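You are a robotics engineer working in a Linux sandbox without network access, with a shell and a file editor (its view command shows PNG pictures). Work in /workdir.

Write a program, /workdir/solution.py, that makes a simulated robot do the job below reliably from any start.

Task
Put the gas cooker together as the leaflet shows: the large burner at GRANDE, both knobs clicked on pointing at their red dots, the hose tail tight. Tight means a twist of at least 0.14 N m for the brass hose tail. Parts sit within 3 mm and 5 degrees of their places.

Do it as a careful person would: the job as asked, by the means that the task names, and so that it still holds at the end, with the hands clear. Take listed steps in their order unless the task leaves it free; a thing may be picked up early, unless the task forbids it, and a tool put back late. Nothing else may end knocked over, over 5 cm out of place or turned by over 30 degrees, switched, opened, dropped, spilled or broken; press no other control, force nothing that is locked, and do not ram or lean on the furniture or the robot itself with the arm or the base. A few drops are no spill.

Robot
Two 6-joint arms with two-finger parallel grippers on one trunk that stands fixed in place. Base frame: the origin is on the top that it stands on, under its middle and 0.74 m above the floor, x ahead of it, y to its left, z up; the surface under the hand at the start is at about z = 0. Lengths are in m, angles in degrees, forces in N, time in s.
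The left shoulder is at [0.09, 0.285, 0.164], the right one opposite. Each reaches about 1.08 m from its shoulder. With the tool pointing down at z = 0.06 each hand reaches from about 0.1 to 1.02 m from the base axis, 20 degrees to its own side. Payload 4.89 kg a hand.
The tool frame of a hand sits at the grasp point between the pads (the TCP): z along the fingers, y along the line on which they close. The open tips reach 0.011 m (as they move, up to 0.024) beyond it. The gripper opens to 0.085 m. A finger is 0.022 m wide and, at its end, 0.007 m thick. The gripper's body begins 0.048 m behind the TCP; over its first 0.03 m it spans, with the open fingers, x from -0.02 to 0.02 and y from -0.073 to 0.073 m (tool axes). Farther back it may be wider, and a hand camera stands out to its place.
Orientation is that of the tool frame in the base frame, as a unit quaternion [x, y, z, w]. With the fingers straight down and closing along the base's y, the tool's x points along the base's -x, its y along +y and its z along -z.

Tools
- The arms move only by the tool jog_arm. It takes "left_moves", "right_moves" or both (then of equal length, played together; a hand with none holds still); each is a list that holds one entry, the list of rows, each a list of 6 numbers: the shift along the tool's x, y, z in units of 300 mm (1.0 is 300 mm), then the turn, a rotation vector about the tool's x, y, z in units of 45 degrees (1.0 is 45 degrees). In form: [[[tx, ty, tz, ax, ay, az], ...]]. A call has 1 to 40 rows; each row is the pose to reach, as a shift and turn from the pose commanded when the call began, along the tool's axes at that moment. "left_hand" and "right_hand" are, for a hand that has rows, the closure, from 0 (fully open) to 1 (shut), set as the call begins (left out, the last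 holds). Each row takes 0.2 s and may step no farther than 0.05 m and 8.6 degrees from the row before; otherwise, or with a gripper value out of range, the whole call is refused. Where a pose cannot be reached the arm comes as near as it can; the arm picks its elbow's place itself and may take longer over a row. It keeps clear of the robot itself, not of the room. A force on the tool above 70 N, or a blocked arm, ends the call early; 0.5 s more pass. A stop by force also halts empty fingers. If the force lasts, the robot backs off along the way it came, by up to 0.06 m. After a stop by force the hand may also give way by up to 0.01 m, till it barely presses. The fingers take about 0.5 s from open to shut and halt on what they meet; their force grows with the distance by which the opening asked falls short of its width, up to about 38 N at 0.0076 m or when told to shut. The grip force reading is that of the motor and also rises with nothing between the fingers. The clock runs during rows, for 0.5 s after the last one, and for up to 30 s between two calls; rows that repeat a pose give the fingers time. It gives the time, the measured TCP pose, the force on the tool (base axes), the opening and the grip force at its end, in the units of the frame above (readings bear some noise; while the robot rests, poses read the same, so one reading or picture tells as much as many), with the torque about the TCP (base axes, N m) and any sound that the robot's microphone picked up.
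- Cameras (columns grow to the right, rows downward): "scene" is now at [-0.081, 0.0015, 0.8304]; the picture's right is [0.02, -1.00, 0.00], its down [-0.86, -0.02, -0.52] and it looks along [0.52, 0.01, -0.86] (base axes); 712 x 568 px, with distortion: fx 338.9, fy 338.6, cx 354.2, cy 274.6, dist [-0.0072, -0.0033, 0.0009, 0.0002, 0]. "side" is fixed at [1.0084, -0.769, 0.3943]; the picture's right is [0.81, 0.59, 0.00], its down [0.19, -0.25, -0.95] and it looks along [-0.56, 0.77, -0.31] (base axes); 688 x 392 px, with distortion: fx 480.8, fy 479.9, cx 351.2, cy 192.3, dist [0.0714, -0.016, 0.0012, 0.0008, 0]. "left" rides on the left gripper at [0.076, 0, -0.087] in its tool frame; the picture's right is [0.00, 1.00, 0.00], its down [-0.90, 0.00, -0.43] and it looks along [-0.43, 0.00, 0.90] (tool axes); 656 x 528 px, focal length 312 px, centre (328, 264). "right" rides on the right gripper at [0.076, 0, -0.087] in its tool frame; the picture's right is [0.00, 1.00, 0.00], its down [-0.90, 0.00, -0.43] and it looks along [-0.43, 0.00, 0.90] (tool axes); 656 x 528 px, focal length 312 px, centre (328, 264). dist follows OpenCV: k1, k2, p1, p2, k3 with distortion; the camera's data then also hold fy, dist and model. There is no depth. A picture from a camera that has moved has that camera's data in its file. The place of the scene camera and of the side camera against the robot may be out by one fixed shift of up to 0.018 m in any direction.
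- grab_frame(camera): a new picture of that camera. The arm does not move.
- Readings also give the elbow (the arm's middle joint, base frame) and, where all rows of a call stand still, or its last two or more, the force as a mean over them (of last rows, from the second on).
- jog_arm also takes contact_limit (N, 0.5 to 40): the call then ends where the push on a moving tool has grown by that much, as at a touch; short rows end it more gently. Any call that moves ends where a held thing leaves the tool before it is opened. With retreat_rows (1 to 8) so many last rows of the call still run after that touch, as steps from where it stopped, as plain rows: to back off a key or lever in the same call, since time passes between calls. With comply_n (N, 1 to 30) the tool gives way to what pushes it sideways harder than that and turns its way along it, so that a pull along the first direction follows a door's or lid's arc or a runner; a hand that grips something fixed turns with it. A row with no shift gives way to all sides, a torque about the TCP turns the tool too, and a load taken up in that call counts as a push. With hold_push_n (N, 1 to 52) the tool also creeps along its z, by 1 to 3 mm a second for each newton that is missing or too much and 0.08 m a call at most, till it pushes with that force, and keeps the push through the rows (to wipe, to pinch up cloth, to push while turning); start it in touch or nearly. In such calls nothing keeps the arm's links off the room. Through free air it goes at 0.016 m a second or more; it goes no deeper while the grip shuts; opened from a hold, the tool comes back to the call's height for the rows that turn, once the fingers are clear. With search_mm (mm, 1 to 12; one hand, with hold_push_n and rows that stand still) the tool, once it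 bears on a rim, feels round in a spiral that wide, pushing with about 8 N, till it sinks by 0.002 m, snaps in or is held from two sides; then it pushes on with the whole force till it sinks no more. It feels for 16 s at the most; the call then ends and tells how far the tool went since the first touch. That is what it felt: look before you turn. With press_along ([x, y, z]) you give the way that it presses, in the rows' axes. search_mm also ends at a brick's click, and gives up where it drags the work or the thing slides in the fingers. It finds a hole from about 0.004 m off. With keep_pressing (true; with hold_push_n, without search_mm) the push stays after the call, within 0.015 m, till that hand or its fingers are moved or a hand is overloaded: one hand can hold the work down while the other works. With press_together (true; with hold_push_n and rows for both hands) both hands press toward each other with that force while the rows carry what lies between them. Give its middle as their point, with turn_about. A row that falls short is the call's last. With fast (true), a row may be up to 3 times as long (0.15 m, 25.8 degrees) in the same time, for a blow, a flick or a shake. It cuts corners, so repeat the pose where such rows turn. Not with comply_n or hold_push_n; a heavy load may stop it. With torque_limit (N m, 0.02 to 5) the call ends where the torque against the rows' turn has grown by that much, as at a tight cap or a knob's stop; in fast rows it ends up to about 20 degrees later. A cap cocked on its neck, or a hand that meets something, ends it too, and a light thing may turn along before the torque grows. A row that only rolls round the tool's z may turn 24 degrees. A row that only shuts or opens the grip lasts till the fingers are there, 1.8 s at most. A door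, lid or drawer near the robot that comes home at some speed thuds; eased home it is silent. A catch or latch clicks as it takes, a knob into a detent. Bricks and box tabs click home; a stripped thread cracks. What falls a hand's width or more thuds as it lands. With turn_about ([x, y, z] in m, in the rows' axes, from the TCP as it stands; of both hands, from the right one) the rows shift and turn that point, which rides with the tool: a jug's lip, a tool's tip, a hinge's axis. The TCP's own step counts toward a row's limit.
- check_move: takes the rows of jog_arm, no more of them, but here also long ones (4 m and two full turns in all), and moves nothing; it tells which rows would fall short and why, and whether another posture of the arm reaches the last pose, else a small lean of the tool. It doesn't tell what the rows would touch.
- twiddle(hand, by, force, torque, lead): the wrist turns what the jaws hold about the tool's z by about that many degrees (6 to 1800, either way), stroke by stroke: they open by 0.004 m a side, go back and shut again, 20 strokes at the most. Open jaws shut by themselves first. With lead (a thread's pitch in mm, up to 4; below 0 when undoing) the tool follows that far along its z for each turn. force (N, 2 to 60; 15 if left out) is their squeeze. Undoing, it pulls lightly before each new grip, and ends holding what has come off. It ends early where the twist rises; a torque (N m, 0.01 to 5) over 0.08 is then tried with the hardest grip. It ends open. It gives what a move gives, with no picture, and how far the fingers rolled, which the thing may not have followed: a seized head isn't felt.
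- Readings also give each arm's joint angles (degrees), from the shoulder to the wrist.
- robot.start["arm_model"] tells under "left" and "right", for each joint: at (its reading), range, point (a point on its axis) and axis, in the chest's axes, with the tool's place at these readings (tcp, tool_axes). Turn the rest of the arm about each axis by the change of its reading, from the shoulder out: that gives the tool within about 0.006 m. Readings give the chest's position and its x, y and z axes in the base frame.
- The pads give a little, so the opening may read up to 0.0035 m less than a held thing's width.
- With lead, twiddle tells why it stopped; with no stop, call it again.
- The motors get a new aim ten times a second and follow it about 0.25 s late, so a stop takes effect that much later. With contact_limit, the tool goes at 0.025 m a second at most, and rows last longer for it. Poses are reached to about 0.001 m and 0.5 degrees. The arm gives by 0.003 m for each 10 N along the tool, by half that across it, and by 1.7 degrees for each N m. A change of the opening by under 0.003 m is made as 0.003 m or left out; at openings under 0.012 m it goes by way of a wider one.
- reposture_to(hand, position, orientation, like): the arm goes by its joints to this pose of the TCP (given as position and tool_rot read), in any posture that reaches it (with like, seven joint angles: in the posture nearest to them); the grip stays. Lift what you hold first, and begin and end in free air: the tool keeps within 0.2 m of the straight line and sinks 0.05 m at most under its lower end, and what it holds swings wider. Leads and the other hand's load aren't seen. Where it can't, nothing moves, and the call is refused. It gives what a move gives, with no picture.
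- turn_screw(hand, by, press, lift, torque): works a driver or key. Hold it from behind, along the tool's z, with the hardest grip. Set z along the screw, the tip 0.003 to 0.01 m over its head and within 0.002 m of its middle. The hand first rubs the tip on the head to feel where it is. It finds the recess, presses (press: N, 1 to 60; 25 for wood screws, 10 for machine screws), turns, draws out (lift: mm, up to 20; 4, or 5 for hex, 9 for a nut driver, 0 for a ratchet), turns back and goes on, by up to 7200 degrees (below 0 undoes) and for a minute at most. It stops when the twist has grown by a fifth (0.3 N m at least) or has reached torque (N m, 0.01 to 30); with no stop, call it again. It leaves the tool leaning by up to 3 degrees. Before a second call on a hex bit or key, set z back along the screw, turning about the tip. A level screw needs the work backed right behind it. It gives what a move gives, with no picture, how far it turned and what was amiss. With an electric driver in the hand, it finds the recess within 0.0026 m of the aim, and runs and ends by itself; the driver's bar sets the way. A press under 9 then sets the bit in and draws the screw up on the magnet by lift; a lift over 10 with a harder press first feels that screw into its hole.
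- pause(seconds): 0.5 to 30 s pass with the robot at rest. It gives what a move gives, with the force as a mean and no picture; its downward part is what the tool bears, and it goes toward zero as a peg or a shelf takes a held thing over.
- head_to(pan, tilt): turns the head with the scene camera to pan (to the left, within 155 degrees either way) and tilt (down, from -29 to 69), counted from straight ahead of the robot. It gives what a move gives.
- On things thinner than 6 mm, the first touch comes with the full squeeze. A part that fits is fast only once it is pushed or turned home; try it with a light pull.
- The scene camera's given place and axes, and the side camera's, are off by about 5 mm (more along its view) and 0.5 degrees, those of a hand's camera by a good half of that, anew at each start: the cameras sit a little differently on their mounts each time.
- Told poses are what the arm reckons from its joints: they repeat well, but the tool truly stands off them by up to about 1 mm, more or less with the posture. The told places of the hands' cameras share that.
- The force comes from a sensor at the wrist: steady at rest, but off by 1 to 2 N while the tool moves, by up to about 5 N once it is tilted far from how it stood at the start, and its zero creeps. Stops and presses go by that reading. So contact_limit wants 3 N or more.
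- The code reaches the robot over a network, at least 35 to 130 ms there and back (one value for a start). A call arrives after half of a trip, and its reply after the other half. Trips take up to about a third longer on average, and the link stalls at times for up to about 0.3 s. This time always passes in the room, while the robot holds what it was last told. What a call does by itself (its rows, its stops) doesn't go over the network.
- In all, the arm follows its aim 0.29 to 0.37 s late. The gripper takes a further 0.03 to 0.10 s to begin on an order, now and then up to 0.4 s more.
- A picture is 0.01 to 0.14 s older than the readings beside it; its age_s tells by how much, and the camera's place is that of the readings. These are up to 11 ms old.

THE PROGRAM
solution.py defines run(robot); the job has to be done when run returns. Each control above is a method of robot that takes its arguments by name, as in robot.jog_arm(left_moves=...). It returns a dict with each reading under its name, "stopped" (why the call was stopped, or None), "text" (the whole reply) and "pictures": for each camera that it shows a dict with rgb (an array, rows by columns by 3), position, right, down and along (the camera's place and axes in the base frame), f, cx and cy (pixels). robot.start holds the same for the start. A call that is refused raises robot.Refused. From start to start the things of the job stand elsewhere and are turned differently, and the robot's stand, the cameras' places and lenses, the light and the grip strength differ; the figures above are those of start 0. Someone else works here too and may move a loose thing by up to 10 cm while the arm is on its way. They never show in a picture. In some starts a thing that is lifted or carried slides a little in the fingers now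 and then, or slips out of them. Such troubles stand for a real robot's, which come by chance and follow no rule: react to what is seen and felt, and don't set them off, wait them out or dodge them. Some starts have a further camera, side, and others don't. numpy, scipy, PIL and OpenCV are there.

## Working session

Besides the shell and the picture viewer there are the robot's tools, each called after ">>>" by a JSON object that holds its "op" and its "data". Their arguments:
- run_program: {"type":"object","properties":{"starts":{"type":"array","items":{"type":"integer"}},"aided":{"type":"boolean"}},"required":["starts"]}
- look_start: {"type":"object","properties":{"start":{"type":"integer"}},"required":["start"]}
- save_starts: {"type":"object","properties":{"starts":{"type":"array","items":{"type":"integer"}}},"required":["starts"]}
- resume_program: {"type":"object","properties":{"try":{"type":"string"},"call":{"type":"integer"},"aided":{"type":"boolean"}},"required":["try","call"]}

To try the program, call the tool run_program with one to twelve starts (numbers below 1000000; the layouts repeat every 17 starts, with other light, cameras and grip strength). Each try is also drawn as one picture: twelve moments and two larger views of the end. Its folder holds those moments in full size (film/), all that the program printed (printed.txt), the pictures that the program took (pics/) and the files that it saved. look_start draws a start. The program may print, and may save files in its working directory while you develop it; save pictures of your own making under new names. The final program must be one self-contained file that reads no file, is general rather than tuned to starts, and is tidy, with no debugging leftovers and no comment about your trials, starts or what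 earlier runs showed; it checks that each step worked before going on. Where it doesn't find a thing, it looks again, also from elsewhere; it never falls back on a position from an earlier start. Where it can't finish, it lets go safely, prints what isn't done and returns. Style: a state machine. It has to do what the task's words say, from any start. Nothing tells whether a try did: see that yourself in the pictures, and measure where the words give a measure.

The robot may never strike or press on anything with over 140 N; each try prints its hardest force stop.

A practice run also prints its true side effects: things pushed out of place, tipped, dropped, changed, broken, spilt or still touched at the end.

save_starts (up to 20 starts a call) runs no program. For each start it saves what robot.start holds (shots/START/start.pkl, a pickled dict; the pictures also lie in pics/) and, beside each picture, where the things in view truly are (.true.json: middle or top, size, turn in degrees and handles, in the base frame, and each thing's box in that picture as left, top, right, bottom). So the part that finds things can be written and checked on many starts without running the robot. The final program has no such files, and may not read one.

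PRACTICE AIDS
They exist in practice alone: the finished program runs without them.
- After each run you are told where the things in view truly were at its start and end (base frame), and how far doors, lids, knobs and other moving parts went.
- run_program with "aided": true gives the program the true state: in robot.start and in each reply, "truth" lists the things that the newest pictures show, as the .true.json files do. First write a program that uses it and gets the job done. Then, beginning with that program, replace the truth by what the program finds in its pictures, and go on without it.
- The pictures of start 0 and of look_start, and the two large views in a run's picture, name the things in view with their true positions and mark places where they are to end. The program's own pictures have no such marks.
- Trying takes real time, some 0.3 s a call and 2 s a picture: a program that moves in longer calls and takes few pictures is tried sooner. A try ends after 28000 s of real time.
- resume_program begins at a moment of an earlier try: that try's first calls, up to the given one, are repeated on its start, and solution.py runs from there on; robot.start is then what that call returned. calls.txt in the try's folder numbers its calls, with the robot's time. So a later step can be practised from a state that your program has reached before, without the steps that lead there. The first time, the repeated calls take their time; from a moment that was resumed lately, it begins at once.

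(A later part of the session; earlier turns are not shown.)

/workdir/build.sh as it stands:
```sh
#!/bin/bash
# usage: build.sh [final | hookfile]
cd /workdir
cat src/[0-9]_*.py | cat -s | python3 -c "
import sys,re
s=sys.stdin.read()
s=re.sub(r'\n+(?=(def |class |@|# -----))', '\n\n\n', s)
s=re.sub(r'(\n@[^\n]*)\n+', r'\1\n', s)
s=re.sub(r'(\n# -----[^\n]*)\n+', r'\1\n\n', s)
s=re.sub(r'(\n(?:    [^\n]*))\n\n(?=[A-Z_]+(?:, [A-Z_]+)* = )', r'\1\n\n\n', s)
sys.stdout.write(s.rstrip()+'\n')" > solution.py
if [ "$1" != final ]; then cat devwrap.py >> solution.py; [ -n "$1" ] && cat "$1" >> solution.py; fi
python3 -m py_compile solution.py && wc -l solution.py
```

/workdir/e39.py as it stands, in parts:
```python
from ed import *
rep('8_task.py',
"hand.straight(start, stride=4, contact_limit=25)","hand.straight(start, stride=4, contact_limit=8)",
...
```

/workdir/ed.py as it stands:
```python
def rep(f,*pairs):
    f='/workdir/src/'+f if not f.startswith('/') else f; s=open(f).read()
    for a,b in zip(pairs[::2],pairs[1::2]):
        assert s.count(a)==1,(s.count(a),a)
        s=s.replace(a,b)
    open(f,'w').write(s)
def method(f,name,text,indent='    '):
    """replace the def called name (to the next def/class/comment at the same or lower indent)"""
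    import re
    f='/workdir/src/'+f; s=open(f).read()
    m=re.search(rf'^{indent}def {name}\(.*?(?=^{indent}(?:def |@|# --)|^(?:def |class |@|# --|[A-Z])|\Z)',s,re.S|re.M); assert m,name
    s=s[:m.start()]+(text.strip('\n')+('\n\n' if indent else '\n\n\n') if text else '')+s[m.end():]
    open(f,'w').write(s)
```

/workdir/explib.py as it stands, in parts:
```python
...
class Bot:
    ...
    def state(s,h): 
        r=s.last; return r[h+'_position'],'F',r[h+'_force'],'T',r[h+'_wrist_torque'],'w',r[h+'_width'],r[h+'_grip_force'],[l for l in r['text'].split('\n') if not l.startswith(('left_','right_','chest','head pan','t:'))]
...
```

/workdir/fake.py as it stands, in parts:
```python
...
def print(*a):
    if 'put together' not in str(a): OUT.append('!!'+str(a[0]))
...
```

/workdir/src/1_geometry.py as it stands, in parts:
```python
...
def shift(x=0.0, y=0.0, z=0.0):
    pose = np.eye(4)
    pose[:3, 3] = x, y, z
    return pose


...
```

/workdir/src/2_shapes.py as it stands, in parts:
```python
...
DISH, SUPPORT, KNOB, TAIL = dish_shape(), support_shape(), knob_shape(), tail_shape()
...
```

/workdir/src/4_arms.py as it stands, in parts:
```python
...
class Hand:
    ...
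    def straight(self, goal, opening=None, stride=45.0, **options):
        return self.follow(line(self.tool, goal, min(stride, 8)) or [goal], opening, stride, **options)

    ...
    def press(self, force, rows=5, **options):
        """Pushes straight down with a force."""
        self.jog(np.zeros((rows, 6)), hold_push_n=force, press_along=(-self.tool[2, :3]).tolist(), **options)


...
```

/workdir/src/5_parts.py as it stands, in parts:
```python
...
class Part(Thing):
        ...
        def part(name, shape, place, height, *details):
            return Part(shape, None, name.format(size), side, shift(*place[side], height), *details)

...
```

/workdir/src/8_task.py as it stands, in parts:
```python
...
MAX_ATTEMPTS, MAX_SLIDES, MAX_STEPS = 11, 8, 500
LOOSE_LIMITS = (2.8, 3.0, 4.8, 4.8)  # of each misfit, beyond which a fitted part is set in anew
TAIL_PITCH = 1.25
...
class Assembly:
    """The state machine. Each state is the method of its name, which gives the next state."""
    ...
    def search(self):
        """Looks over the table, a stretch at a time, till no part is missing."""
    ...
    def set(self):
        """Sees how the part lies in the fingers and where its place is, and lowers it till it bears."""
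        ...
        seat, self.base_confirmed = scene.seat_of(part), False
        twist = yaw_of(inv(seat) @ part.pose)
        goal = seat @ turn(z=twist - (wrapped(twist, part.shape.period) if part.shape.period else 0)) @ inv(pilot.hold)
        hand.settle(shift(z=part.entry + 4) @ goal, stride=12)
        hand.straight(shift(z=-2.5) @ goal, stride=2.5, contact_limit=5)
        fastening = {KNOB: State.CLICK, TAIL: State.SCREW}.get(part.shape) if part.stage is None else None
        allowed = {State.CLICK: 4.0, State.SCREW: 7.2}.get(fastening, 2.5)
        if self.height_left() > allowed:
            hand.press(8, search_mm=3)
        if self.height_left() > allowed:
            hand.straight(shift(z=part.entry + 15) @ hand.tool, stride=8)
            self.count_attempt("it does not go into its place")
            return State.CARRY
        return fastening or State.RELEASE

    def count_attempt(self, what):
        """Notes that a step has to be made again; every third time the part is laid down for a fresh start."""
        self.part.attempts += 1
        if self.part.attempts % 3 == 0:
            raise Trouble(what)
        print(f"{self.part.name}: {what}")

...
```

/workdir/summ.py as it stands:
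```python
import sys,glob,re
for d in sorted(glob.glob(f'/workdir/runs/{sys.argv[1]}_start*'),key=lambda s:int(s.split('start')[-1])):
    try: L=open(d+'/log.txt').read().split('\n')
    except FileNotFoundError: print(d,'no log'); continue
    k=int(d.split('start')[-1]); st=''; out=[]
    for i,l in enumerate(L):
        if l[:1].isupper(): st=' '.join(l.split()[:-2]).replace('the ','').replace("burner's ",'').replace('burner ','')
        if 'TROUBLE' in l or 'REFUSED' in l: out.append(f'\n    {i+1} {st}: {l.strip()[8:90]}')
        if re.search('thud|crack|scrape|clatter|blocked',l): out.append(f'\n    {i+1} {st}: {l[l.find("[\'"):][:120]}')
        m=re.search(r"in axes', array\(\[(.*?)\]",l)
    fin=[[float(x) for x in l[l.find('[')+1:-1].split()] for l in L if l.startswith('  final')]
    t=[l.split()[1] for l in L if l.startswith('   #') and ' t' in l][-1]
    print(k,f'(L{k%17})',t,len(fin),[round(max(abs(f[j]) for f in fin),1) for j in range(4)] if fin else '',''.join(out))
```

```bash
cd /workdir && python3 summ.py 031 | cut -c1-150; f=runs/031_start178/log.txt; n=$(grep -n "^APPROACH the large burner's pan" $f | head -1 | cut -d: -f1); sed -n "$((n)),$((n+36))p" $f | cut -c1-200; grep -n "inspected\|final\|mount" $f | cut -c1-700
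```

```text
110 (L8) t793 13 [1.0, 0.9, 2.2, 0.6] 
    470 CARRY small pan support: stopped in row 2 (left hand): the held thing left the tool; the commanded pose is 
146 (L10) t725 13 [1.2, 0.8, 1.0, 0.7] 
    188 TAKE small drip dish: the fingers did not close on it
147 (L11) t599 13 [1.2, 0.7, 2.1, 0.8] 
    454 APPROACH large knob: it has been moved
148 (L12) t697 13 [0.8, 0.4, 1.2, 1.0] 
149 (L13) t614 13 [1.4, 1.4, 1.8, 0.7] 
159 (L6) t668 13 [0.9, 0.4, 1.2, 1.1] 
161 (L8) t714 13 [0.8, 0.6, 1.2, 1.1] 
176 (L6) t652 13 [1.3, 0.5, 3.1, 0.4] 
    120 APPROACH small drip dish: it has been moved
178 (L8) t709 13 [2.4, 1.1, 1.5, 0.2] 
    106 TAKE large drip dish: the fingers did not close on it
193 (L6) t635 13 [1.2, 0.7, 0.6, 0.6] 
195 (L8) t742 13 [1.2, 0.3, 0.9, 1.1] 
    380 TAKE large cap: stopped in row 1 (right hand): the held thing left the tool; the commanded pose is
212 (L8) t674 13 [1.5, 0.5, 1.3, 0.7] 
APPROACH the large burner's pan support cpu 73
     grip  risk 0.0 slant 0 own 0.0 lean 0 yaw 45 open 21 cpu 0.1
   #209 t385 jog r n4 {'right_hand': 0.75} [ 375.9 -432.1  117.5] F [0.8, 0.9, 0.0] Tz -0.01 w 21.6 pan -27.1 j7 -72.0 
   #210 look 57
      sight 1.0 (405.2,-403.6,3.4) y-0.1 t0.2
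      measure 1.0 (404.8,-403.7,3.9) y-0.1 t0.2
     grip  risk 0.0 slant 0 own 0.0 lean 0 yaw 45 open 21 cpu 0.0
TAKE the large burner's pan support cpu 75
   #211 t388 jog r n2 {'right_hand': 0.75} [ 376.1 -433.5  111.3] F [0.5, -0.5, -0.4] Tz 0.0 w 21.6 pan -27.5 j7 -72.4 
   #212 t391 jog r n9 {'contact_limit': 5} [ 376.1 -432.5   72.8] F [0.0, -0.2, 0.1] Tz 0.01 w 21.6 pan -27.5 j7 -72.4 
   #213 t393 jog r n3 {'right_hand': 1.0} [ 376.1 -432.5   72.8] F [0.1, -0.8, 0.8] Tz -0.02 w 4.8 pan -27.5 j7 -72.4 
   #214 t394 jog r n4 {'contact_limit': 15} [ 375.7 -432.5   92. ] F [0.6, 0.4, -2.1] Tz -0.03 w 4.8 pan -27.4 j7 -72.4 
CARRY the large burner's pan support cpu 75
   #215 t396 jog r n2  [ 375.3 -432.3  109.8] F [0.5, -0.2, -2.7] Tz -0.01 w 4.8 pan -27.5 j7 -72.4 
   #216 t398 jog r n9  [ 481.1 -145.7  202. ] F [-0.1, -0.6, -2.3] Tz -0.03 w 4.8 pan 17.7 j7 -31.4 
SET the large burner's pan support cpu 76
   #217 look 58
     fit  0.72 v1 (508.0,-115.0,133.2) y4.0 t0.1 moved ('in axes', array([-0. , -0.1,  0. ,  0. , -0.2,  0. ]))
     fit  0.73 v1 (508.7,-114.5,131.2) y4.0 t0.9 moved ('in axes', array([-0.1, -0.2,  2.6,  0.2, -1. , -0. ]))
   #218 t400 jog r n4  [ 479.4 -146.   179.5] F [0.2, 0.1, -1.9] Tz -0.01 w 4.8 pan 17.7 j7 -31.3 
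   #219 t405 jog r n19 {'contact_limit': 5} [ 480.3 -145.4  137.5] F [0.0, -0.2, -1.8] Tz -0.01 w 4.8 pan 17.7 j7 -31.8 ["stopped in row 19 (right hand): the force on the tool changed by as much as wa
   #220 t423 jog r n5 {'hold_push_n': 8, 'search_mm': 3} [ 479.7 -142.7  134.1] F [0.2, -0.1, 4.4] Tz -0.02 w 4.8 pan 18.1 j7 -31.2 ['the right tool went since the first touch: [-0.0006, 0.0025, -0.00
  misfit [ 2.6 -0.7  0.2 -0. ]
RELEASE the large burner's pan support cpu 77
   #221 t425 jog r n3 {'right_hand': 0.82} [ 479.6 -142.8  134.1] F [0.5, -0.3, -0.6] Tz -0.03 w 14.7 pan 18.1 j7 -31.1 
   #222 t427 jog r n7  [ 479.9 -143.   176.1] F [0.7, -0.3, -0.9] Tz -0.03 w 14.7 pan 18.1 j7 -31.6 
CHECK the large burner's pan support cpu 77
   #223 t429 jog r n3 {'right_hand': 0.0} [ 480. -143.  176.] F [0.6, -0.3, -0.9] Tz -0.03 w 85.2 pan 18.1 j7 -31.6 
   #224 look 59
     fit  0.64 v1 (506.3,-112.4,65.4) y4.1 t0.5 moved [-0.3 -0.4  0.1 -0.1  0.6 -0.2]
  misfit [ 2.2 -0.6  0.5 -0.2]
NEXT the large burner's pan support cpu 77
   #225 t433 jog r n13 {'right_hand': 0.0} [ 330.4 -251.4  600.1] F [0.3, 0.1, -0.7] Tz -0.02 w 85.2 pan 7.0 j7 7.0 
FIND the small burner's pan support cpu 77
   #226 t436 jog l n13 {'left_hand': 0.0} [462.2 343.7 164.9] F [-0.1, -0.4, 0.0] Tz -0.01 w 85.2 pan -7.6 j7 -7.2 
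   #227 look 60
      sight 1.0 (405.2,343.5,4.1) y0.3 t0.0
71:  mount [1.0, 0.38, -3.34, 0.18, 0.06, 0.31] [254.8 246.8 218.1]
72:  mount [0.07, 3.91, -0.96, -0.03, 0.02, -0.24] [254.7 240.1 208.1]
630:  inspected [('dish', [1.4, -0.5, 0.1, 0.0]), ('dish', [0.1, -1.1, 0.6, 0.0]), ('head', [0.4, -0.2, 0.4, 0.0]), ('head', [0.7, -0.8, 0.0, 0.0]), ('ring', [0.3, 0.1, 1.5, 0.0]), ('ring', [0.6, 0.2, 0.2, 0.0]), ('cap', [0.2, -0.4, 1.0, 0.0]), ('cap', [0.2, -0.6, 0.9, 0.0]), ('support', [2.4, -0.3, 0.0, -0.2]), ('support', [0.1, -0.7, 0.3, -0.1]), ('knob', [0.2, -0.7, 0.9, 0.1]), ('knob', [0.3, -0.6, 0.5, 0.0]), ('tail', [0.2, -1.0, 0.3, 0.0])]
647:  final the large burner's drip dish [ 1.4 -0.5  0.1  0. ]
648:  final the small burner's drip dish [ 0.1 -1.1  0.6  0. ]
649:  final the small burner head [ 0.4 -0.2  0.4  0. ]
650:  final the large burner head [ 0.7 -0.8  0.   0. ]
651:  final the large flame ring [0.3 0.1 1.5 0. ]
652:  final the small flame ring [0.6 0.2 0.2 0. ]
653:  final the small burner cap [ 0.2 -0.4  1.   0. ]
654:  final the large burner cap [ 0.2 -0.6  0.9  0. ]
655:  final the large burner's pan support [ 2.4 -0.3  0.  -0.2]
656:  final the small burner's pan support [ 0.1 -0.7  0.3 -0.1]
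657:  final the large burner's knob [ 0.2 -0.7  0.9  0.1]
658:  final the small burner's knob [ 0.3 -0.6  0.5  0. ]
659:  final the hose tail [ 0.2 -1.   0.3  0. ]
```

```bash
cd /workdir && cat > t54.py <<'E'
import glob,re,collections,numpy as np
D=collections.defaultdict(list); n=0
for f in sorted(glob.glob('runs/02[3-9]_start*/log.txt')+glob.glob('runs/03*_start*/log.txt')):
    L=open(f).read().split('\n'); state=''; n+=1
    for i,l in enumerate(L):
        if l[:1].isalpha(): state=l.split(' cpu')[0]
        if 'search_mm' in l:
            nxt=[x.strip() for x in L[i:i+25] if x.startswith('  misfit')][:3]
            z=lambda s:float(re.search(r'\[([^\]]*)\] F',s).group(1).split()[2])
            print(f[5:-8],state[8:],'dz',round(z(l)-z(L[i-1]),1),re.search(r'touch: (\[.*?\])',l) and re.search(r'touch: (\[.*?\])',l).group(1),nxt[:2])
        if l.startswith('  misfit') and state.startswith('CHECK'):
            D[state.split()[-1]].append([float(x) for x in l.split('[')[1].strip(' ]').split()])
print(n)
for k,v in D.items():
    v=np.abs(v); print(k,len(v),*[np.percentile(v[:,j],[50,95,99,100]).round(1) for j in range(4)])
E
python3 t54.py | cut -c1-200; grep -h "search_mm" runs/031_start178/log.txt
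```

```text
024_start1005 large burner's knob dz -7.0 [-0.0009, -0.0005, 0.0003] ['misfit [0.5 1.5 0.9 0.2]', 'misfit [0.5 1.5 0.9 0.2]']
024_start1005 small burner's knob dz -7.4 [-0.0001, 0.0001, -0.0073] ['misfit [0.2 1.  0.3 0.1]', 'misfit [0.2 1.  0.3 0.1]']
024_start2010 large burner head dz -3.5 [-0.0004, -0.0011, 0.0001] ['misfit [0.9 0.1 0.6 0. ]', 'misfit [ 0.8 -0.4  0.3  0. ]']
024_start4008 small burner's knob dz -7.5 [-0.0004, -0.0009, 0.0002] ['misfit [ 0.8  1.2  0.8 -0.3]', 'misfit [ 0.8  1.2  0.8 -0.3]']
025_start101 small burner's knob dz -7.6 [-0.0012, 0.0004, -0.0075] ['misfit [ 0.8  0.9  0.2 -0.1]', 'misfit [ 0.8  0.9  0.2 -0.1]']
025_start102 small burner's knob dz -7.0 [-0.001, -0.0007, 0.0002] ['misfit [ 0.5  1.6  1.  -0.1]', 'misfit [ 0.5  1.6  1.  -0.1]']
025_start103 large burner's knob dz -7.6 [-0.0003, 0.0003, -0.0077] ['misfit [ 0.   1.2  0.1 -0.1]', 'misfit [ 0.   1.2  0.1 -0.1]']
025_start104 large burner's knob dz -6.8 [-0.0011, 0.0005, 0.0001] ['misfit [ 0.7  1.2  0.9 -0. ]', 'misfit [ 0.7  1.2  0.9 -0. ]']
025_start105 large burner's knob dz -7.8 [-0.0004, -0.0004, -0.0076] ['misfit [ 0.3  0.1  0.1 -0.1]', 'misfit [ 0.3  0.1  0.1 -0.1]']
025_start106 large burner's knob dz -6.9 [-0.0012, 0.0002, 0.0003] ['misfit [ 0.5  1.8  0.9 -0.1]', 'misfit [ 0.5  1.8  0.9 -0.1]']
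025_start107 large burner cap dz -8.4 [0.0003, 0.0006, -0.006] ['misfit [ 1.5 -3.3  1.1  0. ]', 'misfit [ 0.8 -1.6  1.3  0. ]']
025_start107 small burner's knob dz -7.4 [-0.0011, 0.0003, 0.0001] ['misfit [ 0.7  1.2  0.6 -0. ]', 'misfit [ 0.7  1.2  0.6 -0. ]']
025_start108 small burner's knob dz -7.3 [0.0005, -0.0009, 0.0002] ['misfit [ 0.8  1.4  0.5 -0.1]', 'misfit [ 0.8  1.4  0.5 -0.1]']
025_start110 large burner's knob dz -7.0 [-0.0009, 0.0, 0.0003] ['misfit [ 0.9  3.1  0.7 -0.1]', 'misfit [ 0.9  3.1  0.7 -0.1]']
025_start110 small burner's knob dz -7.2 [-0.0013, 0.0004, 0.0002] ['misfit [1.2 1.1 0.8 0.2]', 'misfit [1.2 1.1 0.8 0.2]']
027_start110 large burner's knob dz -7.5 [-0.0001, 0.0012, 0.0002] ['misfit [ 0.3  1.1  1.  -0.1]', 'misfit [ 0.3  1.1  1.  -0.1]']
027_start114 small burner's knob dz -7.0 [-0.001, 0.0007, 0.0001] ['misfit [ 0.6  1.7  0.8 -0. ]', 'misfit [ 0.6  1.7  0.8 -0. ]']
027_start115 small burner head dz -4.0 [0.0007, -0.0009, 0.0] ['misfit [ 1.2 -1.   0.6  0. ]', 'misfit [0.4 0.1 0.4 0. ]']
027_start115 large burner's knob dz -6.9 [-0.0009, -0.0006, 0.0002] ['misfit [ 0.9  1.5  0.6 -0. ]', 'misfit [ 0.9  1.5  0.6 -0. ]']
027_start115 small burner's knob dz -7.0 [-0.0011, -0.0001, 0.0003] ['misfit [0.6 1.  0.8 0.1]', 'misfit [0.6 1.  0.8 0.1]']
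027_start116 small burner's knob dz -7.2 [0.0004, 0.0002, -0.0074] ['misfit [0.9 0.3 0.3 0.1]', 'misfit [0.9 0.3 0.3 0.1]']
027_start118 small burner's knob dz -8.5 [-0.0011, 0.0013, -0.0088] ['misfit [1.5 1.8 0.6 1.3]', 'misfit [1.5 1.8 0.6 1.3]']
027_start119 large burner's knob dz -7.7 [-0.0006, 0.0001, -0.0079] ['misfit [0.6 2.2 0.3 0.3]', 'misfit [0.6 2.2 0.3 0.3]']
027_start119 small burner's knob dz -6.7 [-0.0012, 0.0001, 0.0002] ['misfit [0.6 2.  1.  0.4]', 'misfit [0.6 2.  1.  0.4]']
028_start112 large burner's knob dz -7.4 [-0.0006, -0.0008, -0.0076] ['misfit [1.  1.4 0.4 0. ]', 'misfit [1.  1.4 0.4 0. ]']
028_start121 large burner's knob dz -7.0 [-0.001, -0.0008, 0.0002] ['misfit [0.5 0.7 0.9 0.2]', 'misfit [0.5 0.7 0.9 0.2]']
028_start121 small burner's knob dz -7.0 [-0.0011, 0.0004, 0.0002] ['misfit [ 0.7  1.2  1.  -0. ]', 'misfit [ 0.7  1.2  1.  -0. ]']
028_start122 small burner's knob dz -7.4 [0.0002, 0.0011, 0.0001] ['misfit [1.1 1.6 0.8 0. ]', 'misfit [1.1 1.6 0.8 0. ]']
028_start124 small burner's knob dz -7.6 [-0.0002, 0.0001, -0.0074] ['misfit [ 0.1  0.8  0.1 -0. ]', 'misfit [ 0.1  0.8  0.1 -0. ]']
028_start126 large burner's knob dz -6.9 [-0.0007, -0.0005, 0.0002] ['misfit [ 0.3  1.4  0.8 -0. ]', 'misfit [ 0.3  1.4  0.8 -0. ]']
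028_start127 large burner's knob dz -7.2 [-0.0012, -0.0001, 0.0003] ['misfit [ 0.4  1.2  1.1 -0.2]', 'misfit [ 0.4  1.2  1.1 -0.2]']
028_start127 small burner's knob dz -6.6 [-0.0009, -0.0007, 0.0002] ['misfit [0.9 1.5 0.9 0.5]', 'misfit [0.9 1.5 0.9 0.5]']
028_start129 small burner head dz -3.8 [-0.0008, -0.0009, 0.0] ['misfit [0.6 0.3 0.7 0. ]', 'misfit [ 0.4 -0.1  0.2  0. ]']
028_start129 large burner's knob dz -7.1 [-0.0011, 0.0, 0.0001] ['misfit [0.6 1.6 0.8 0.1]', 'misfit [0.6 1.6 0.8 0.1]']
028_start129 small burner's knob dz -6.9 [-0.0013, 0.0002, 0.0002] ['misfit [0.1 1.2 1.1 0.3]', 'misfit [0.1 1.2 1.1 0.3]']
029_start131 large burner's knob dz -6.6 [-0.0013, -0.0004, 0.0003] ['misfit [ 0.5  1.4  1.1 -0.1]', 'misfit [ 0.5  1.4  1.1 -0.1]']
029_start132 small burner cap dz -1.1 [0.001, 0.0023, -0.0007] ['misfit [2.4 2.1 0.2 0. ]', 'misfit [ 0.9 -0.8  0.2  0. ]']
029_start132 large burner's knob dz -7.5 [-0.0004, 0.0001, -0.0075] ['misfit [ 0.1  1.5  0.4 -0.2]', 'misfit [ 0.1  1.5  0.4 -0.2]']
029_start132 small burner's knob dz -7.8 [-0.0004, 0.0002, -0.0077] ['misfit [0.2 2.  0.4 0.2]', 'misfit [0.2 2.  0.4 0.2]']
029_start133 small burner's knob dz -6.9 [-0.0005, 0.0011, 0.0002] ['misfit [ 1.1  1.4  1.  -0.1]', 'misfit [ 1.1  1.4  1.  -0.1]']
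029_start134 large burner's knob dz -7.8 [-0.0003, 0.0005, -0.0079] ['misfit [ 0.3  1.7  0.4 -0. ]', 'misfit [ 0.3  1.7  0.4 -0. ]']
029_start135 large burner's knob dz -6.6 [-0.0006, 0.001, 0.0002] ['misfit [0.6 0.9 0.8 0.2]', 'misfit [0.6 0.9 0.8 0.2]']
029_start135 small burner's knob dz -7.8 [-0.0008, 0.0006, -0.0078] ['misfit [0.7 1.3 0.4 0.2]', 'misfit [0.7 1.3 0.4 0.2]']
029_start138 large burner's knob dz -7.7 [-0.0005, -0.0001, -0.0075] ['misfit [0.2 1.2 0.4 0. ]', 'misfit [0.2 1.2 0.4 0. ]']
029_start138 small burner's knob dz -6.8 [-0.0012, 0.0001, 0.0001] ['misfit [ 0.5  1.4  0.9 -0. ]', 'misfit [ 0.5  1.4  0.9 -0. ]']
029_start140 small burner head dz -3.5 [-0.0011, 0.0002, 0.0] ['misfit [1.  0.3 0.8 0. ]', 'misfit [ 0.4 -0.1  0.4  0. ]']
029_start141 large burner's knob dz -7.1 [-0.0011, -0.0006, 0.0001] ['misfit [ 0.4  1.3  1.  -0.3]', 'misfit [ 0.4  1.3  1.  -0.3]']
029_start141 small burner's knob dz -8.6 [-0.0006, 0.0003, -0.0087] ['misfit [ 1.1  0.5  0.3 -0. ]', 'misfit [ 1.1  0.5  0.3 -0. ]']
030_start126 large burner cap dz -8.0 [0.0, 0.0005, -0.006] ['misfit [ 2.1 -2.5  0.8  0. ]', 'misfit [ 1.9 -0.7  1.1  0. ]']
030_start126 large burner's knob dz -7.5 [-0.0003, 0.0002, -0.0076] ['misfit [ 0.4  1.3  0.1 -0.3]', 'misfit [ 0.4  1.3  0.1 -0.3]']
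030_start129 large burner's pan support dz -18.1 [0.0002, -0.0013, -0.0162] ['misfit [ 0.9  0.9  0.8 -0.3]', 'misfit [ 0.8 -0.3  0.2 -0.4]']
030_start129 large burner's knob dz -7.5 [-0.0006, 0.0003, -0.0075] ['misfit [ 0.3  1.6  0.5 -0.4]', 'misfit [ 0.3  1.6  0.5 -0.4]']
030_start129 small burner's knob dz -7.4 [-0.001, -0.0004, 0.0001] ['misfit [ 0.5  1.6  1.  -0.1]', 'misfit [ 0.5  1.6  1.  -0.1]']
030_start135 small burner's knob dz -6.9 [-0.0015, 0.0011, 0.0002] ['misfit [ 0.8  1.5  2.3 -1. ]', 'misfit [ 0.8  1.5  2.3 -1. ]']
030_start144 large burner head dz -3.3 [-0.0011, -0.0004, 0.0001] ['misfit [0.5 0.1 0.4 0. ]', 'misfit [ 0.3 -0.3  0.1  0. ]']
030_start144 small burner's knob dz -7.0 [-0.0011, 0.0004, 0.0002] ['misfit [0.3 0.9 1.1 0.1]', 'misfit [0.3 0.9 1.1 0.1]']
030_start145 small burner's knob dz -6.9 [-0.001, 0.0007, 0.0002] ['misfit [0.6 1.9 1.  0.2]', 'misfit [0.6 1.9 1.  0.2]']
031_start110 large burner's knob dz -7.8 [-0.0007, 0.0006, -0.0078] ['misfit [ 0.6  0.9  0.1 -0. ]', 'misfit [ 0.6  0.9  0.1 -0. ]']
031_start110 small burner's knob dz -7.0 [-0.001, -0.0003, 0.0003] ['misfit [0.3 0.7 1.  0.1]', 'misfit [0.3 0.7 1.  0.1]']
031_start146 hose tail dz -3.3 [-0.0008, 0.0008, 0.0002] ['misfit [0.4 5.7 1.  0. ]', 'misfit [0.4 5.7 1.  0. ]']
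031_start161 large burner's knob dz -6.9 [-0.0004, 0.0011, 0.0002] ['misfit [0.6 1.9 0.8 0.1]', 'misfit [0.6 1.9 0.8 0.1]']
031_start161 small burner's knob dz -7.4 [0.0004, -0.0009, 0.0002] ['misfit [0.5 3.5 0.9 0.3]', 'misfit [0.5 3.5 0.9 0.3]']
031_start178 large burner's pan support dz -3.4 [-0.0006, 0.0025, -0.0007] ['misfit [ 2.6 -0.7  0.2 -0. ]', 'misfit [ 2.2 -0.6  0.5 -0.2]']
031_start193 small burner's knob dz -7.0 [-0.0011, 0.0005, 0.0001] ['misfit [0.5 1.  1.3 0.5]', 'misfit [0.5 1.  1.3 0.5]']
031_start195 large burner head dz -3.3 [-0.001, -0.0006, 0.0] ['misfit [0.6 0.5 0.7 0. ]', 'misfit [ 0.6 -0.1  0.2  0. ]']
031_start195 small burner's knob dz -7.5 [-0.0003, 0.0, -0.0073] ['misfit [0.5 2.1 0.1 0. ]', 'misfit [0.5 2.1 0.1 0. ]']
031_start212 large burner head dz -3.5 [-0.0015, -0.0006, 0.0002] ['misfit [1.1 0.5 0.9 0. ]', 'misfit [ 0.4 -0.2  0.3  0. ]']
76
dish 142 [0.5 1.  1.2 1.5] [0.3 0.8 1.  1.2] [0.1 0.3 0.4 0.6] [0. 0. 0. 0.]
head 142 [0.4 0.8 0.9 1. ] [0.2 0.7 0.8 0.8] [0.2 0.5 0.9 0.9] [0. 0. 0. 0.]
ring 142 [0.5 1.  1.2 1.5] [0.2 0.7 1.  1.1] [0.4 0.9 1.5 2. ] [0. 0. 0. 0.]
cap 157 [ 0.6 98.4 98.9 99. ] [ 0.3 27.6 28.2 28.3] [0.4 1.  2.9 3.4] [0. 0. 0. 0.]
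support 142 [0.5 1.  1.4 2.2] [0.2 0.9 1.2 1.3] [0.2 0.4 0.5 0.6] [0.1 0.4 0.5 0.7]
knob 142 [0.5 1.5 1.8 2. ] [0.5 1.1 1.4 1.5] [0.4 0.9 1.4 1.4] [0.3 0.7 0.9 1.1]
tail 71 [0.5 1.5 1.9 2. ] [0.2 1.2 1.4 1.4] [0.3 0.6 0.7 0.9] [0. 0. 0. 0.]
   #220 t423 jog r n5 {'hold_push_n': 8, 'search_mm': 3} [ 479.7 -142.7  134.1] F [0.2, -0.1, 4.4] Tz -0.02 w 4.8 pan 18.1 j7 -31.2 ['the right tool went since the first touch: [-0.0006, 0.0025, -0.0007]']
```

```bash
cd /workdir && cat > e40.py <<'E'
from ed import *
rep('8_task.py',
"""            hand.press(8, search_mm=3)
""","""            self.feel_round()
""",
"""    def count_attempt(self, what):""",
'''    def feel_round(self):
        """Feels round for the way in, and comes back to the middle unless the part has sunk into a close fit."""
        hand, start = self.hand, self.hand.tool
        hand.press(8, search_mm=3)
        x, y, sunk = (start - hand.tool)[:3, 3]
        if np.hypot(x, y) > 1.5 and (sunk < 4.5 or self.part.shape is SUPPORT):
            hand.straight(shift(x, y) @ hand.tool, contact_limit=15)

    def count_attempt(self, what):''',
"LOOSE_LIMITS = (2.8, 3.0, 4.8, 4.8)","LOOSE_LIMITS = (2.6, 3.0, 4.8, 4.8)")
E
python3 e40.py; cat hook_tumble.py; cat > hook_spiral.py <<'E'

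# ---- hook: the first height reading of some parts is made too high, so that the spiral runs
_hl=Assembly.height_left; _done=set()
def _h(self):
    r=_hl(self)
    if self.part.name not in _done and self.part.shape is not KNOB: _done.add(self.part.name); return 99
    return r
Assembly.height_left=_h
E
./build.sh hook_spiral.py
```

```text
import os,re
def DEVHOOK(a):
    m=re.search(r'start(\d+)',os.getcwd()); k=int(m.group(1)) if m else 0
    _log('CWD',os.getcwd())
    sets={1:(6,10,12),2:(4,11,12),3:(0,3,8),4:(7,10,11),5:(12,),6:(10,)}
    todo=[a.scene.parts[i] for i in sets.get(k//1000,())]
    carry=a.carry; rng=np.random.default_rng(k)
    def c():
        part,p=a.part,a.pilot
        if part not in todo: return carry()
        todo.remove(part); _ST[0]='HOOK'
        th=rng.choice([95,115,125]); opts=[]
        for rank,spot in enumerate(a.scene.free_spots(part)[:4]):
            for yaw in range(0,360,30):
                for sg in (1,-1):
                    for h in (60,90,120):
                        for t in (th,th-20):
                            T=turn(z=yaw)@DOWN@turn(y=sg*t); c=carried(T@p.hold,part.shape.middle)
                            T=shift(spot[0]-c[0],spot[1]-c[1],h+spot[2])@T
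                            opts.append((rank+h/30+(th-t)/4+p.effort(T)/200,T))
        c,T=cheapest(opts,lambda T,_:p.passing_risk(T,85)+p.risk(T,85,part,10),25)
        if T is None: return carry()
        p.travel(T); _log('DROP tilt',tilt_of(T@p.hold),T[:3,3]); a.origin=a.hand.tool; a.hand.grip(85)
        raise Dropped('hook')
    a.carry=c
2084 solution.py
```

>>> {"op": "run_program", "data": {"starts": [178,145]}}

```text
start 178: the program ran to its end; ended at 804 s after 326 calls; force stops 0; side effects: none; picture: runs/032_start178/film.png
truly, at the start (base frame, m): gas cooker body middle [0.509, -0.026, 0.04], turned 94.0 degrees; steel drip dish middle [0.557, -0.4, 0.01], turned 90.0 degrees; large burner head middle [0.525, -0.285, 0.017], turned 90.0 degrees; large brass flame ring middle [0.443, -0.285, 0.012], turned 90.0 degrees; large black burner cap middle [0.259, -0.308, 0.007], turned 70.0 degrees; black pan support middle [0.405, -0.404, 0.031], turned 90.0 degrees; steel drip dish middle [0.557, 0.34, 0.01], turned 90.0 degrees; small burner head middle [0.525, 0.225, 0.017], turned 90.0 degrees; small brass flame ring middle [0.423, 0.244, 0.012], turned 151.0 degrees; small black burner cap middle [0.344, 0.21, 0.011], turned -13.0 degrees; black pan support middle [0.405, 0.344, 0.031], turned 90.0 degrees; black cooker knob middle [0.605, -0.28, 0.015], turned 70.0 degrees; black cooker knob middle [0.605, 0.22, 0.015], turned 110.0 degrees; brass hose tail middle [0.627, 0.278, 0.023], turned 90.0 degrees; small burner tray middle [0.485, 0.3, 0.007], turned 90.0 degrees; large burner tray middle [0.485, -0.36, 0.007], turned 90.0 degrees
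truly, at the end (base frame, m): gas cooker body middle [0.509, -0.026, 0.04], turned 95.0 degrees; steel drip dish middle [0.507, -0.114, 0.072], turned 140.0 degrees; large burner head middle [0.507, -0.115, 0.079], turned 96.0 degrees; large brass flame ring middle [0.507, -0.114, 0.092], turned 127.0 degrees; large black burner cap middle [0.506, -0.114, 0.1], turned 107.0 degrees; black pan support middle [0.507, -0.115, 0.093], turned 95.0 degrees; steel drip dish middle [0.492, 0.061, 0.072], turned 73.0 degrees; small burner head middle [0.493, 0.06, 0.079], turned 69.0 degrees; small brass flame ring middle [0.493, 0.059, 0.092], turned 129.0 degrees; small black burner cap middle [0.493, 0.059, 0.1], turned -7.0 degrees; black pan support middle [0.492, 0.062, 0.093], turned 95.0 degrees; black cooker knob middle [0.611, -0.063, 0.079], turned 94.0 degrees; black cooker knob middle [0.604, 0.026, 0.079], turned 94.0 degrees; brass hose tail middle [0.382, 0.094, 0.087], turned 65.0 degrees
The cooker is put together.

start 145: the program ran to its end; ended at 801 s after 319 calls; force stops 0; side effects: none; picture: runs/032_start145/film.png
truly, at the start (base frame, m): gas cooker body middle [0.471, -0.023, 0.04], turned 93.0 degrees; steel drip dish middle [0.554, -0.402, 0.01], turned 88.0 degrees; large burner head middle [0.526, -0.286, 0.017], turned 88.0 degrees; large brass flame ring middle [0.444, -0.284, 0.012], turned 88.0 degrees; large black burner cap middle [0.364, -0.281, 0.012], turned 88.0 degrees; black pan support middle [0.402, -0.402, 0.031], turned 88.0 degrees; steel drip dish middle [0.557, 0.34, 0.01], turned 90.0 degrees; small burner head middle [0.525, 0.225, 0.017], turned 90.0 degrees; small brass flame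 ring middle [0.443, 0.225, 0.012], turned 90.0 degrees; small black burner cap middle [0.274, 0.259, 0.007], turned 158.0 degrees; black pan support middle [0.405, 0.344, 0.031], turned 90.0 degrees; black cooker knob middle [0.606, -0.284, 0.015], turned 68.0 degrees; black cooker knob middle [0.605, 0.22, 0.015], turned 110.0 degrees; brass hose tail middle [0.627, 0.278, 0.023], turned 90.0 degrees; small burner tray middle [0.485, 0.3, 0.007], turned 90.0 degrees; large burner tray middle [0.484, -0.36, 0.007], turned 88.0 degrees
truly, at the end (base frame, m): gas cooker body middle [0.471, -0.023, 0.04], turned 93.0 degrees; steel drip dish middle [0.468, -0.111, 0.072], turned 122.0 degrees; large burner head middle [0.467, -0.111, 0.079], turned 122.0 degrees; large brass flame ring middle [0.466, -0.112, 0.092], turned 122.0 degrees; large black burner cap middle [0.467, -0.112, 0.1], turned 91.0 degrees; black pan support middle [0.467, -0.112, 0.093], turned 93.0 degrees; steel drip dish middle [0.458, 0.063, 0.072], turned 71.0 degrees; small burner head middle [0.458, 0.064, 0.079], turned 70.0 degrees; small brass flame ring middle [0.459, 0.064, 0.092], turned 69.0 degrees; small black burner cap middle [0.459, 0.064, 0.1], turned 132.0 degrees; black pan support middle [0.459, 0.065, 0.093], turned 93.0 degrees; black cooker knob middle [0.572, -0.063, 0.079], turned 93.0 degrees; black cooker knob middle [0.568, 0.027, 0.079], turned 93.0 degrees; brass hose tail middle [0.348, 0.101, 0.087], turned 65.0 degrees
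carry, the small burner's drip dish: stopped in row 3 (left hand): the held thing left the tool; the commanded pose is now the measured one
The cooker is put together.
```

```bash
cd /workdir && python3 summ.py 032 | cut -c1-150; for f in runs/032*/log.txt; do grep -A2 "search_mm" $f | sed 's/Tz.*j7 [-0-9.]*//; s/the .* tool went since the first//' | grep -v '^--\|^RELEASE\|^CLICK' | cut -c1-170; done
```

```text
145 (L9) t800 13 [1.8, 1.3, 1.9, 0.3] 
    129 CARRY small drip dish: stopped in row 3 (left hand): the held thing left the tool; the commanded pose is 
178 (L8) t804 13 [2.2, 0.5, 0.9, 0.3] 
   #51 t105 jog r n5 {'hold_push_n': 8, 'search_mm': 3} [440.  -71.1  94.9] F [0.9, 2.2, 1.1]  [' touch: [0.0009, -0.0007, -0.0001]', 'stopped in row 5 (right hand): it s
   #52 t106 jog r n1 {'contact_limit': 15} [439.  -70.   94.8] F [1.1, 0.5, 0.5]  
  misfit [ 0.3 -1.   0.8  0. ]
   #93 t225 jog l n5 {'hold_push_n': 8, 'search_mm': 3} [503.   79.8  94.7] F [0.6, 0.1, 0.3]  [' touch: [-0.0018, -0.0003, -0.0001]', 'stopped in row 5 (left hand): it s
  misfit [ 1.4 -1.6  0.8  0. ]
   #111 t255 jog l n5 {'hold_push_n': 8, 'search_mm': 3} [456.9  66.  100.7] F [-0.1, -1.3, 0.2]  [' touch: [-0.0006, 0.0011, 0.0001]', 'stopped in row 5 (left hand): it 
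  misfit [0.8 0.4 0.9 0. ]
   #130 t292 jog r n5 {'hold_push_n': 8, 'search_mm': 3} [ 466.1 -111.1   97.2] F [-0.2, 0.8, 1.4]  [' touch: [0.0001, 0.001, 0.0]', 'stopped in row 5 (right hand): it sa
  misfit [ 0.9 -0.9  0.6  0. ]
   #148 t328 jog r n5 {'hold_push_n': 8, 'search_mm': 3} [ 464.3 -112.9  110.1] F [0.5, 1.3, 1.5]  [' touch: [-0.0021, -0.0009, -0.0006]', 'stopped in row 5 (right hand):
   #149 t328 jog r n1 {'contact_limit': 15} [ 467.5 -112.8  110.4] F [-0.2, 0.7, 2.1]  
  misfit [ 2.2 -0.6  0.9  0. ]
   #168 t368 jog l n5 {'hold_push_n': 8, 'search_mm': 3} [455.8  64.8 112.6] F [1.1, 0.3, 1.3]  [' touch: [-0.002, 0.0011, 0.0]', 'stopped in row 5 (left hand): it sank a
   #169 t369 jog l n1 {'contact_limit': 15} [457.3  63.5 112.5] F [-0.4, -0.2, 0.4]  
  misfit [ 0.8 -0.1  0.7  0. ]
   #186 t413 jog l n5 {'hold_push_n': 8, 'search_mm': 3} [462.3  65.1 121.4] F [-4.7, -2.3, 8.1]  [' touch: [0.0008, 0.0021, -0.0004]']
   #187 t414 jog l n1 {'contact_limit': 15} [462.7  63.1 121.1] F [-1.9, 1.6, 7.9]  
  misfit [1.8 0.8 0.2 0. ]
   #206 t464 jog r n5 {'hold_push_n': 8, 'search_mm': 3} [ 471.6 -110.3  118.9] F [0.3, 2.3, 4.9]  [' touch: [0.0033, 0.0032, -0.001]']
   #207 t465 jog r n1 {'contact_limit': 15} [ 468.9 -112.9  119.4] F [2.1, 2.4, 7.5]  
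  misfit [ 1.  -0.3  0.5  0. ]
   #225 t515 jog r n5 {'hold_push_n': 8, 'search_mm': 3} [ 499.9 -139.3  133.5] F [-1.6, 2.0, 5.4]  [' touch: [0.0031, 0.0001, -0.0002]']
   #226 t516 jog r n1 {'contact_limit': 15} [ 498.  -139.7  133.5] F [2.2, 1.4, 7.4]  
  misfit [ 1.6 -0.6  0.3 -0.2]
   #245 t570 jog l n5 {'hold_push_n': 8, 'search_mm': 3} [485.8  97.6 133. ] F [-2.8, -1.0, 7.6]  [' touch: [0.0002, 0.003, -0.0003]']
   #246 t571 jog l n1 {'contact_limit': 15} [486.1  95.1 133.2] F [-0.4, 2.5, 7.7]  
  misfit [ 2.2 -0.9  0.6  0.1]
   #306 t678 jog l n5 {'hold_push_n': 8, 'search_mm': 3} [346.7 101.7 100.3] F [0.9, -1.1, 0.6]  [' touch: [-0.0001, 0.0001, 0.0]', 'stopped in row 5 (left hand): it sank
  misfit [0.3 5.1 0.6 0. ]
SCREW the hose tail cpu 114
   #64 t138 jog r n5 {'hold_push_n': 8, 'search_mm': 3} [ 510.8 -165.6   97.8] F [1.3, 0.9, 0.1]  [' touch: [0.0, -0.0017, -0.0001]', 'stopped in row 5 (right hand): it s
   #65 t139 jog r n1 {'contact_limit': 15} [ 511.  -163.5   97.8] F [0.9, -0.4, -0.1]  
  misfit [ 1.4 -0.2  1.   0. ]
   #84 t179 jog l n5 {'hold_push_n': 8, 'search_mm': 3} [471.3  17.5  95.3] F [0.0, -2.3, 0.2]  [' touch: [0.0006, 0.0016, -0.0001]', 'stopped in row 5 (left hand): it sa
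   #85 t180 jog l n1 {'contact_limit': 15} [471.5  15.4  95.5] F [0.0, 0.2, -0.3]  
  misfit [ 0.7 -1.1  0.8  0. ]
   #103 t211 jog l n5 {'hold_push_n': 8, 'search_mm': 3} [492.8  60.5 100.3] F [1.0, -0.6, 0.1]  [' touch: [-0.0013, 0.0001, 0.0001]', 'stopped in row 5 (left hand): it s
  misfit [ 0.2 -0.1  0.6  0. ]
   #122 t249 jog r n5 {'hold_push_n': 8, 'search_mm': 3} [ 506.4 -115.4   97.6] F [1.5, 1.3, -0.1]  [' touch: [-0.0003, -0.0008, 0.0002]', 'stopped in row 5 (right hand):
  misfit [ 0.5 -0.1  0.6  0. ]
   #141 t295 jog r n5 {'hold_push_n': 8, 'search_mm': 3} [ 504.5 -114.5  109.4] F [7.2, -1.2, 4.9]  [' touch: [-0.0016, 0.0007, -0.0011]']
   #142 t296 jog r n1 {'contact_limit': 15} [ 504.7 -114.6  109.4] F [2.7, 2.1, 5.5]  
  misfit [ 1.2 -1.   0.5  0. ]
   #161 t343 jog l n5 {'hold_push_n': 8, 'search_mm': 3} [494.3  62.8 112.3] F [-0.5, -2.1, 0.3]  [' touch: [0.001, 0.002, -0.0011]', 'stopped in row 5 (left hand): it sa
   #162 t344 jog l n1 {'contact_limit': 15} [493.3  60.7 112.3] F [-0.1, 0.1, -0.4]  
  misfit [ 0.9 -0.8  0.9  0. ]
   #182 t398 jog l n5 {'hold_push_n': 8, 'search_mm': 3} [495.6  60.  123.4] F [3.2, 2.9, 5.8]  [' touch: [-0.0011, -0.0016, -0.0002]']
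   #183 t399 jog l n1 {'contact_limit': 15} [495.7  60.3 123.3] F [1.2, -1.4, 6.0]  
  misfit [ 2.5 -0.6  0.6  0. ]
   #203 t442 jog r n5 {'hold_push_n': 8, 'search_mm': 3} [ 509.9 -114.7  116.9] F [-0.9, 1.0, -0.3]  [' touch: [0.0021, -0.0034, 0.0001]', 'stopped in row 5 (right hand):
   #204 t443 jog r n1 {'contact_limit': 15} [ 508.4 -111.7  116.9] F [0.5, -1.1, 0.2]  
  misfit [ 0.5 -0.1  0.7  0. ]
   #223 t491 jog r n5 {'hold_push_n': 8, 'search_mm': 3} [ 482.3 -145.1  133.9] F [-1.6, 1.0, 7.3]  [' touch: [0.003, 0.0002, -0.0006]']
   #224 t492 jog r n1 {'contact_limit': 15} [ 480.3 -145.7  133.6] F [2.9, 0.5, 4.6]  
  misfit [ 1.1 -0.4  0.2  0.3]
   #243 t546 jog l n5 {'hold_push_n': 8, 'search_mm': 3} [465.4  32.  133. ] F [-2.2, -1.1, 6.3]  [' touch: [0.0, 0.0032, -0.0004]']
   #244 t547 jog l n1 {'contact_limit': 15} [465.3  29.7 133.1] F [-0.5, 2.6, 7.2]  
  misfit [ 1.  -0.6  0.2  0.1]
   #263 t582 jog r n5 {'hold_push_n': 8, 'search_mm': 3} [611.1 -63.7 105.4] F [0.2, 0.2, 1.4]  [' touch: [-0.0001, -0.0001, -0.0074]', 'stopped in row 5 (right hand): it
  misfit [ 0.1  1.1  0.1 -0.1]
   #304 t655 jog l n5 {'hold_push_n': 8, 'search_mm': 3} [381.7  94.2 100.2] F [0.6, -1.7, 0.4]  [' touch: [-0.0002, 0.0001, 0.0]', 'stopped in row 5 (left hand): it sank
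  misfit [0.4 5.1 0.7 0. ]
SCREW the hose tail cpu 79
```

```bash
cd /workdir && cp -r src bak/src_032 && ./build.sh final && python3 lint.py; awk 'length>120' solution.py; grep -n "open(\|pickle\|truth\|DEVHOOK\|imwrite\|TODO\|time\.\|import os" solution.py; grep -n "print(" solution.py; grep -n "#" solution.py | grep -v "# ----" | cut -c1-150; grep -h "twi " runs/031*/log.txt | sed 's/.*j7 [-0-9.]*//' | cut -c1-260 | head -4; grep twiddle runs/031_start178/calls.txt | cut -c1-300
```

```text
2008 solution.py
387:    """One picture of a hand's camera, with the tool's pose and the gripper's opening at that time."""
1557:                print(f"{state.name.lower()}{', ' + self.part.name if self.part else ''}: {trouble}")
1718:                print("the fingers met the leaflet")
1849:                print(f"{base.name} has come out of its place")
1880:        print(f"{self.part.name}: {what}")
1952:                print(f"{part.name} has come out of its place")
2001:                print(f"while leaving: {trouble}")
2003:        print("Not done: " + ", ".join(undone) if undone else "The cooker is put together.")
168:        self.sharp = len(self.edges) - len(outline)  # how many of the edge points are not rounded
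170:        self.period = period  # the least turn about z that shows no change; 0 for a round thing
171:        self.clarity = clarity  # less than 1 where glints spoil its looks
197:GRANDE, CHICO = -1, 1  # the side of the cooker's x on which each burner lies
202:BOARD = shift(z=3) @ turn(y=-120)  # the leaflet's board: x runs up its slope, z into it
309:# The robot's trunk, and with a margin the wall and its key cabinet behind the right shoulder.
330:# Lower and upper limits of a colour's log brightness, log red / green and log blue / green,
331:# all against the white of the cooker.
607:DOWN = np.diag([-1.0, 1.0, -1.0, 1.0])  # the fingers straight down, closing along y
608:SHOULDER = np.array([60.0, -420.0, 164.0])  # of the right arm; the left is its mirror image
635:ELBOW_BALL, WRIST_BALL, TOOL_BALL = np.cumsum([len(link) for link in LINK_BALLS])[1:4]  # where each stretch begins
678:        self.barred = []  # postures at which the arm has fallen short
809:BETWEEN_ARMS = [yaw for yaw in ALL_ROUND if yaw % 90 in (0, 15, 75)]  # of a pan support
814:    pose: np.ndarray  # of the tool, in the part's frame
818:    typical: bool = False  # one of the few that stand for all in rough planning
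819:    turning: bool = False  # only for laying the part down better
842:    seat: np.ndarray = None  # its place, in the cooker's frame
843:    entry: float = 0.0  # how far above its place it can first touch
846:    base: "Part" = None  # the part that it is set into, if that is not the cooker
847:    stage: np.ndarray = None  # a spot on the cooker where it is to be set down for the time being
849:    tumbled: bool = False  # it may lie in any attitude
850:    doubted: bool = False  # a passing look has missed it once, as happens in glare
851:    clue: np.ndarray = None  # where to look first, once it is lost
854:    views: list = field(default_factory=list)  # the close pictures that show it as it lies now
916:FLAT = (10, 10, 0.01, 0.01, 0.01, 3)  # the slack of a thing that stands on the table
917:CLOSE = (4, 2.5, 1.5)  # the spans for fitting a thing whose pose is nearly known
918:STAGES = ((0, 70), (0, -25), (140, -75), (-140, -75))  # free spots on the cooker's plate
922:LIKELY, CERTAIN = 0.2, 0.45  # degrees of belief, from three pictures
1026:    # -- finding things in pictures
1204:GRIP_LIMIT = 50.0  # the highest cost at which a grip is still tried
1226:        self.load = None  # the part in the fingers
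1227:        self.hold = None  # its pose in the tool's frame
1503:LOOSE_LIMITS = (2.6, 3.0, 4.8, 4.8)  # of each misfit, beyond which a fitted part is set in anew
1505:TAIL_TORQUES = (0.25, 0.25, 0.25, 0.21, 0.18)  # N m; the lower ones are for a grip that slips
1506:FAULTS = (Trouble, ArithmeticError, LookupError, TypeError, ValueError)  # an odd picture can upset a computation
1540:        self.leaflet_home = None  # its y at the start
1563:    # -- finding out where things are
1664:    # -- one part after the other
1957:    # -- when something goes wrong, and at the end
 ['fingers rolled: 1050.0', 'strokes: 7']
 ['fingers rolled: 400.0', 'strokes: 6', 'stopped: the twist at the wrist rose to the torque asked for']
 ['fingers rolled: 1060.0', 'strokes: 7']
 ['fingers rolled: 383.0', 'strokes: 5', 'stopped: the twist at the wrist rose to the torque asked for']
298 622.5 s twiddle
299 667.4 s twiddle
```

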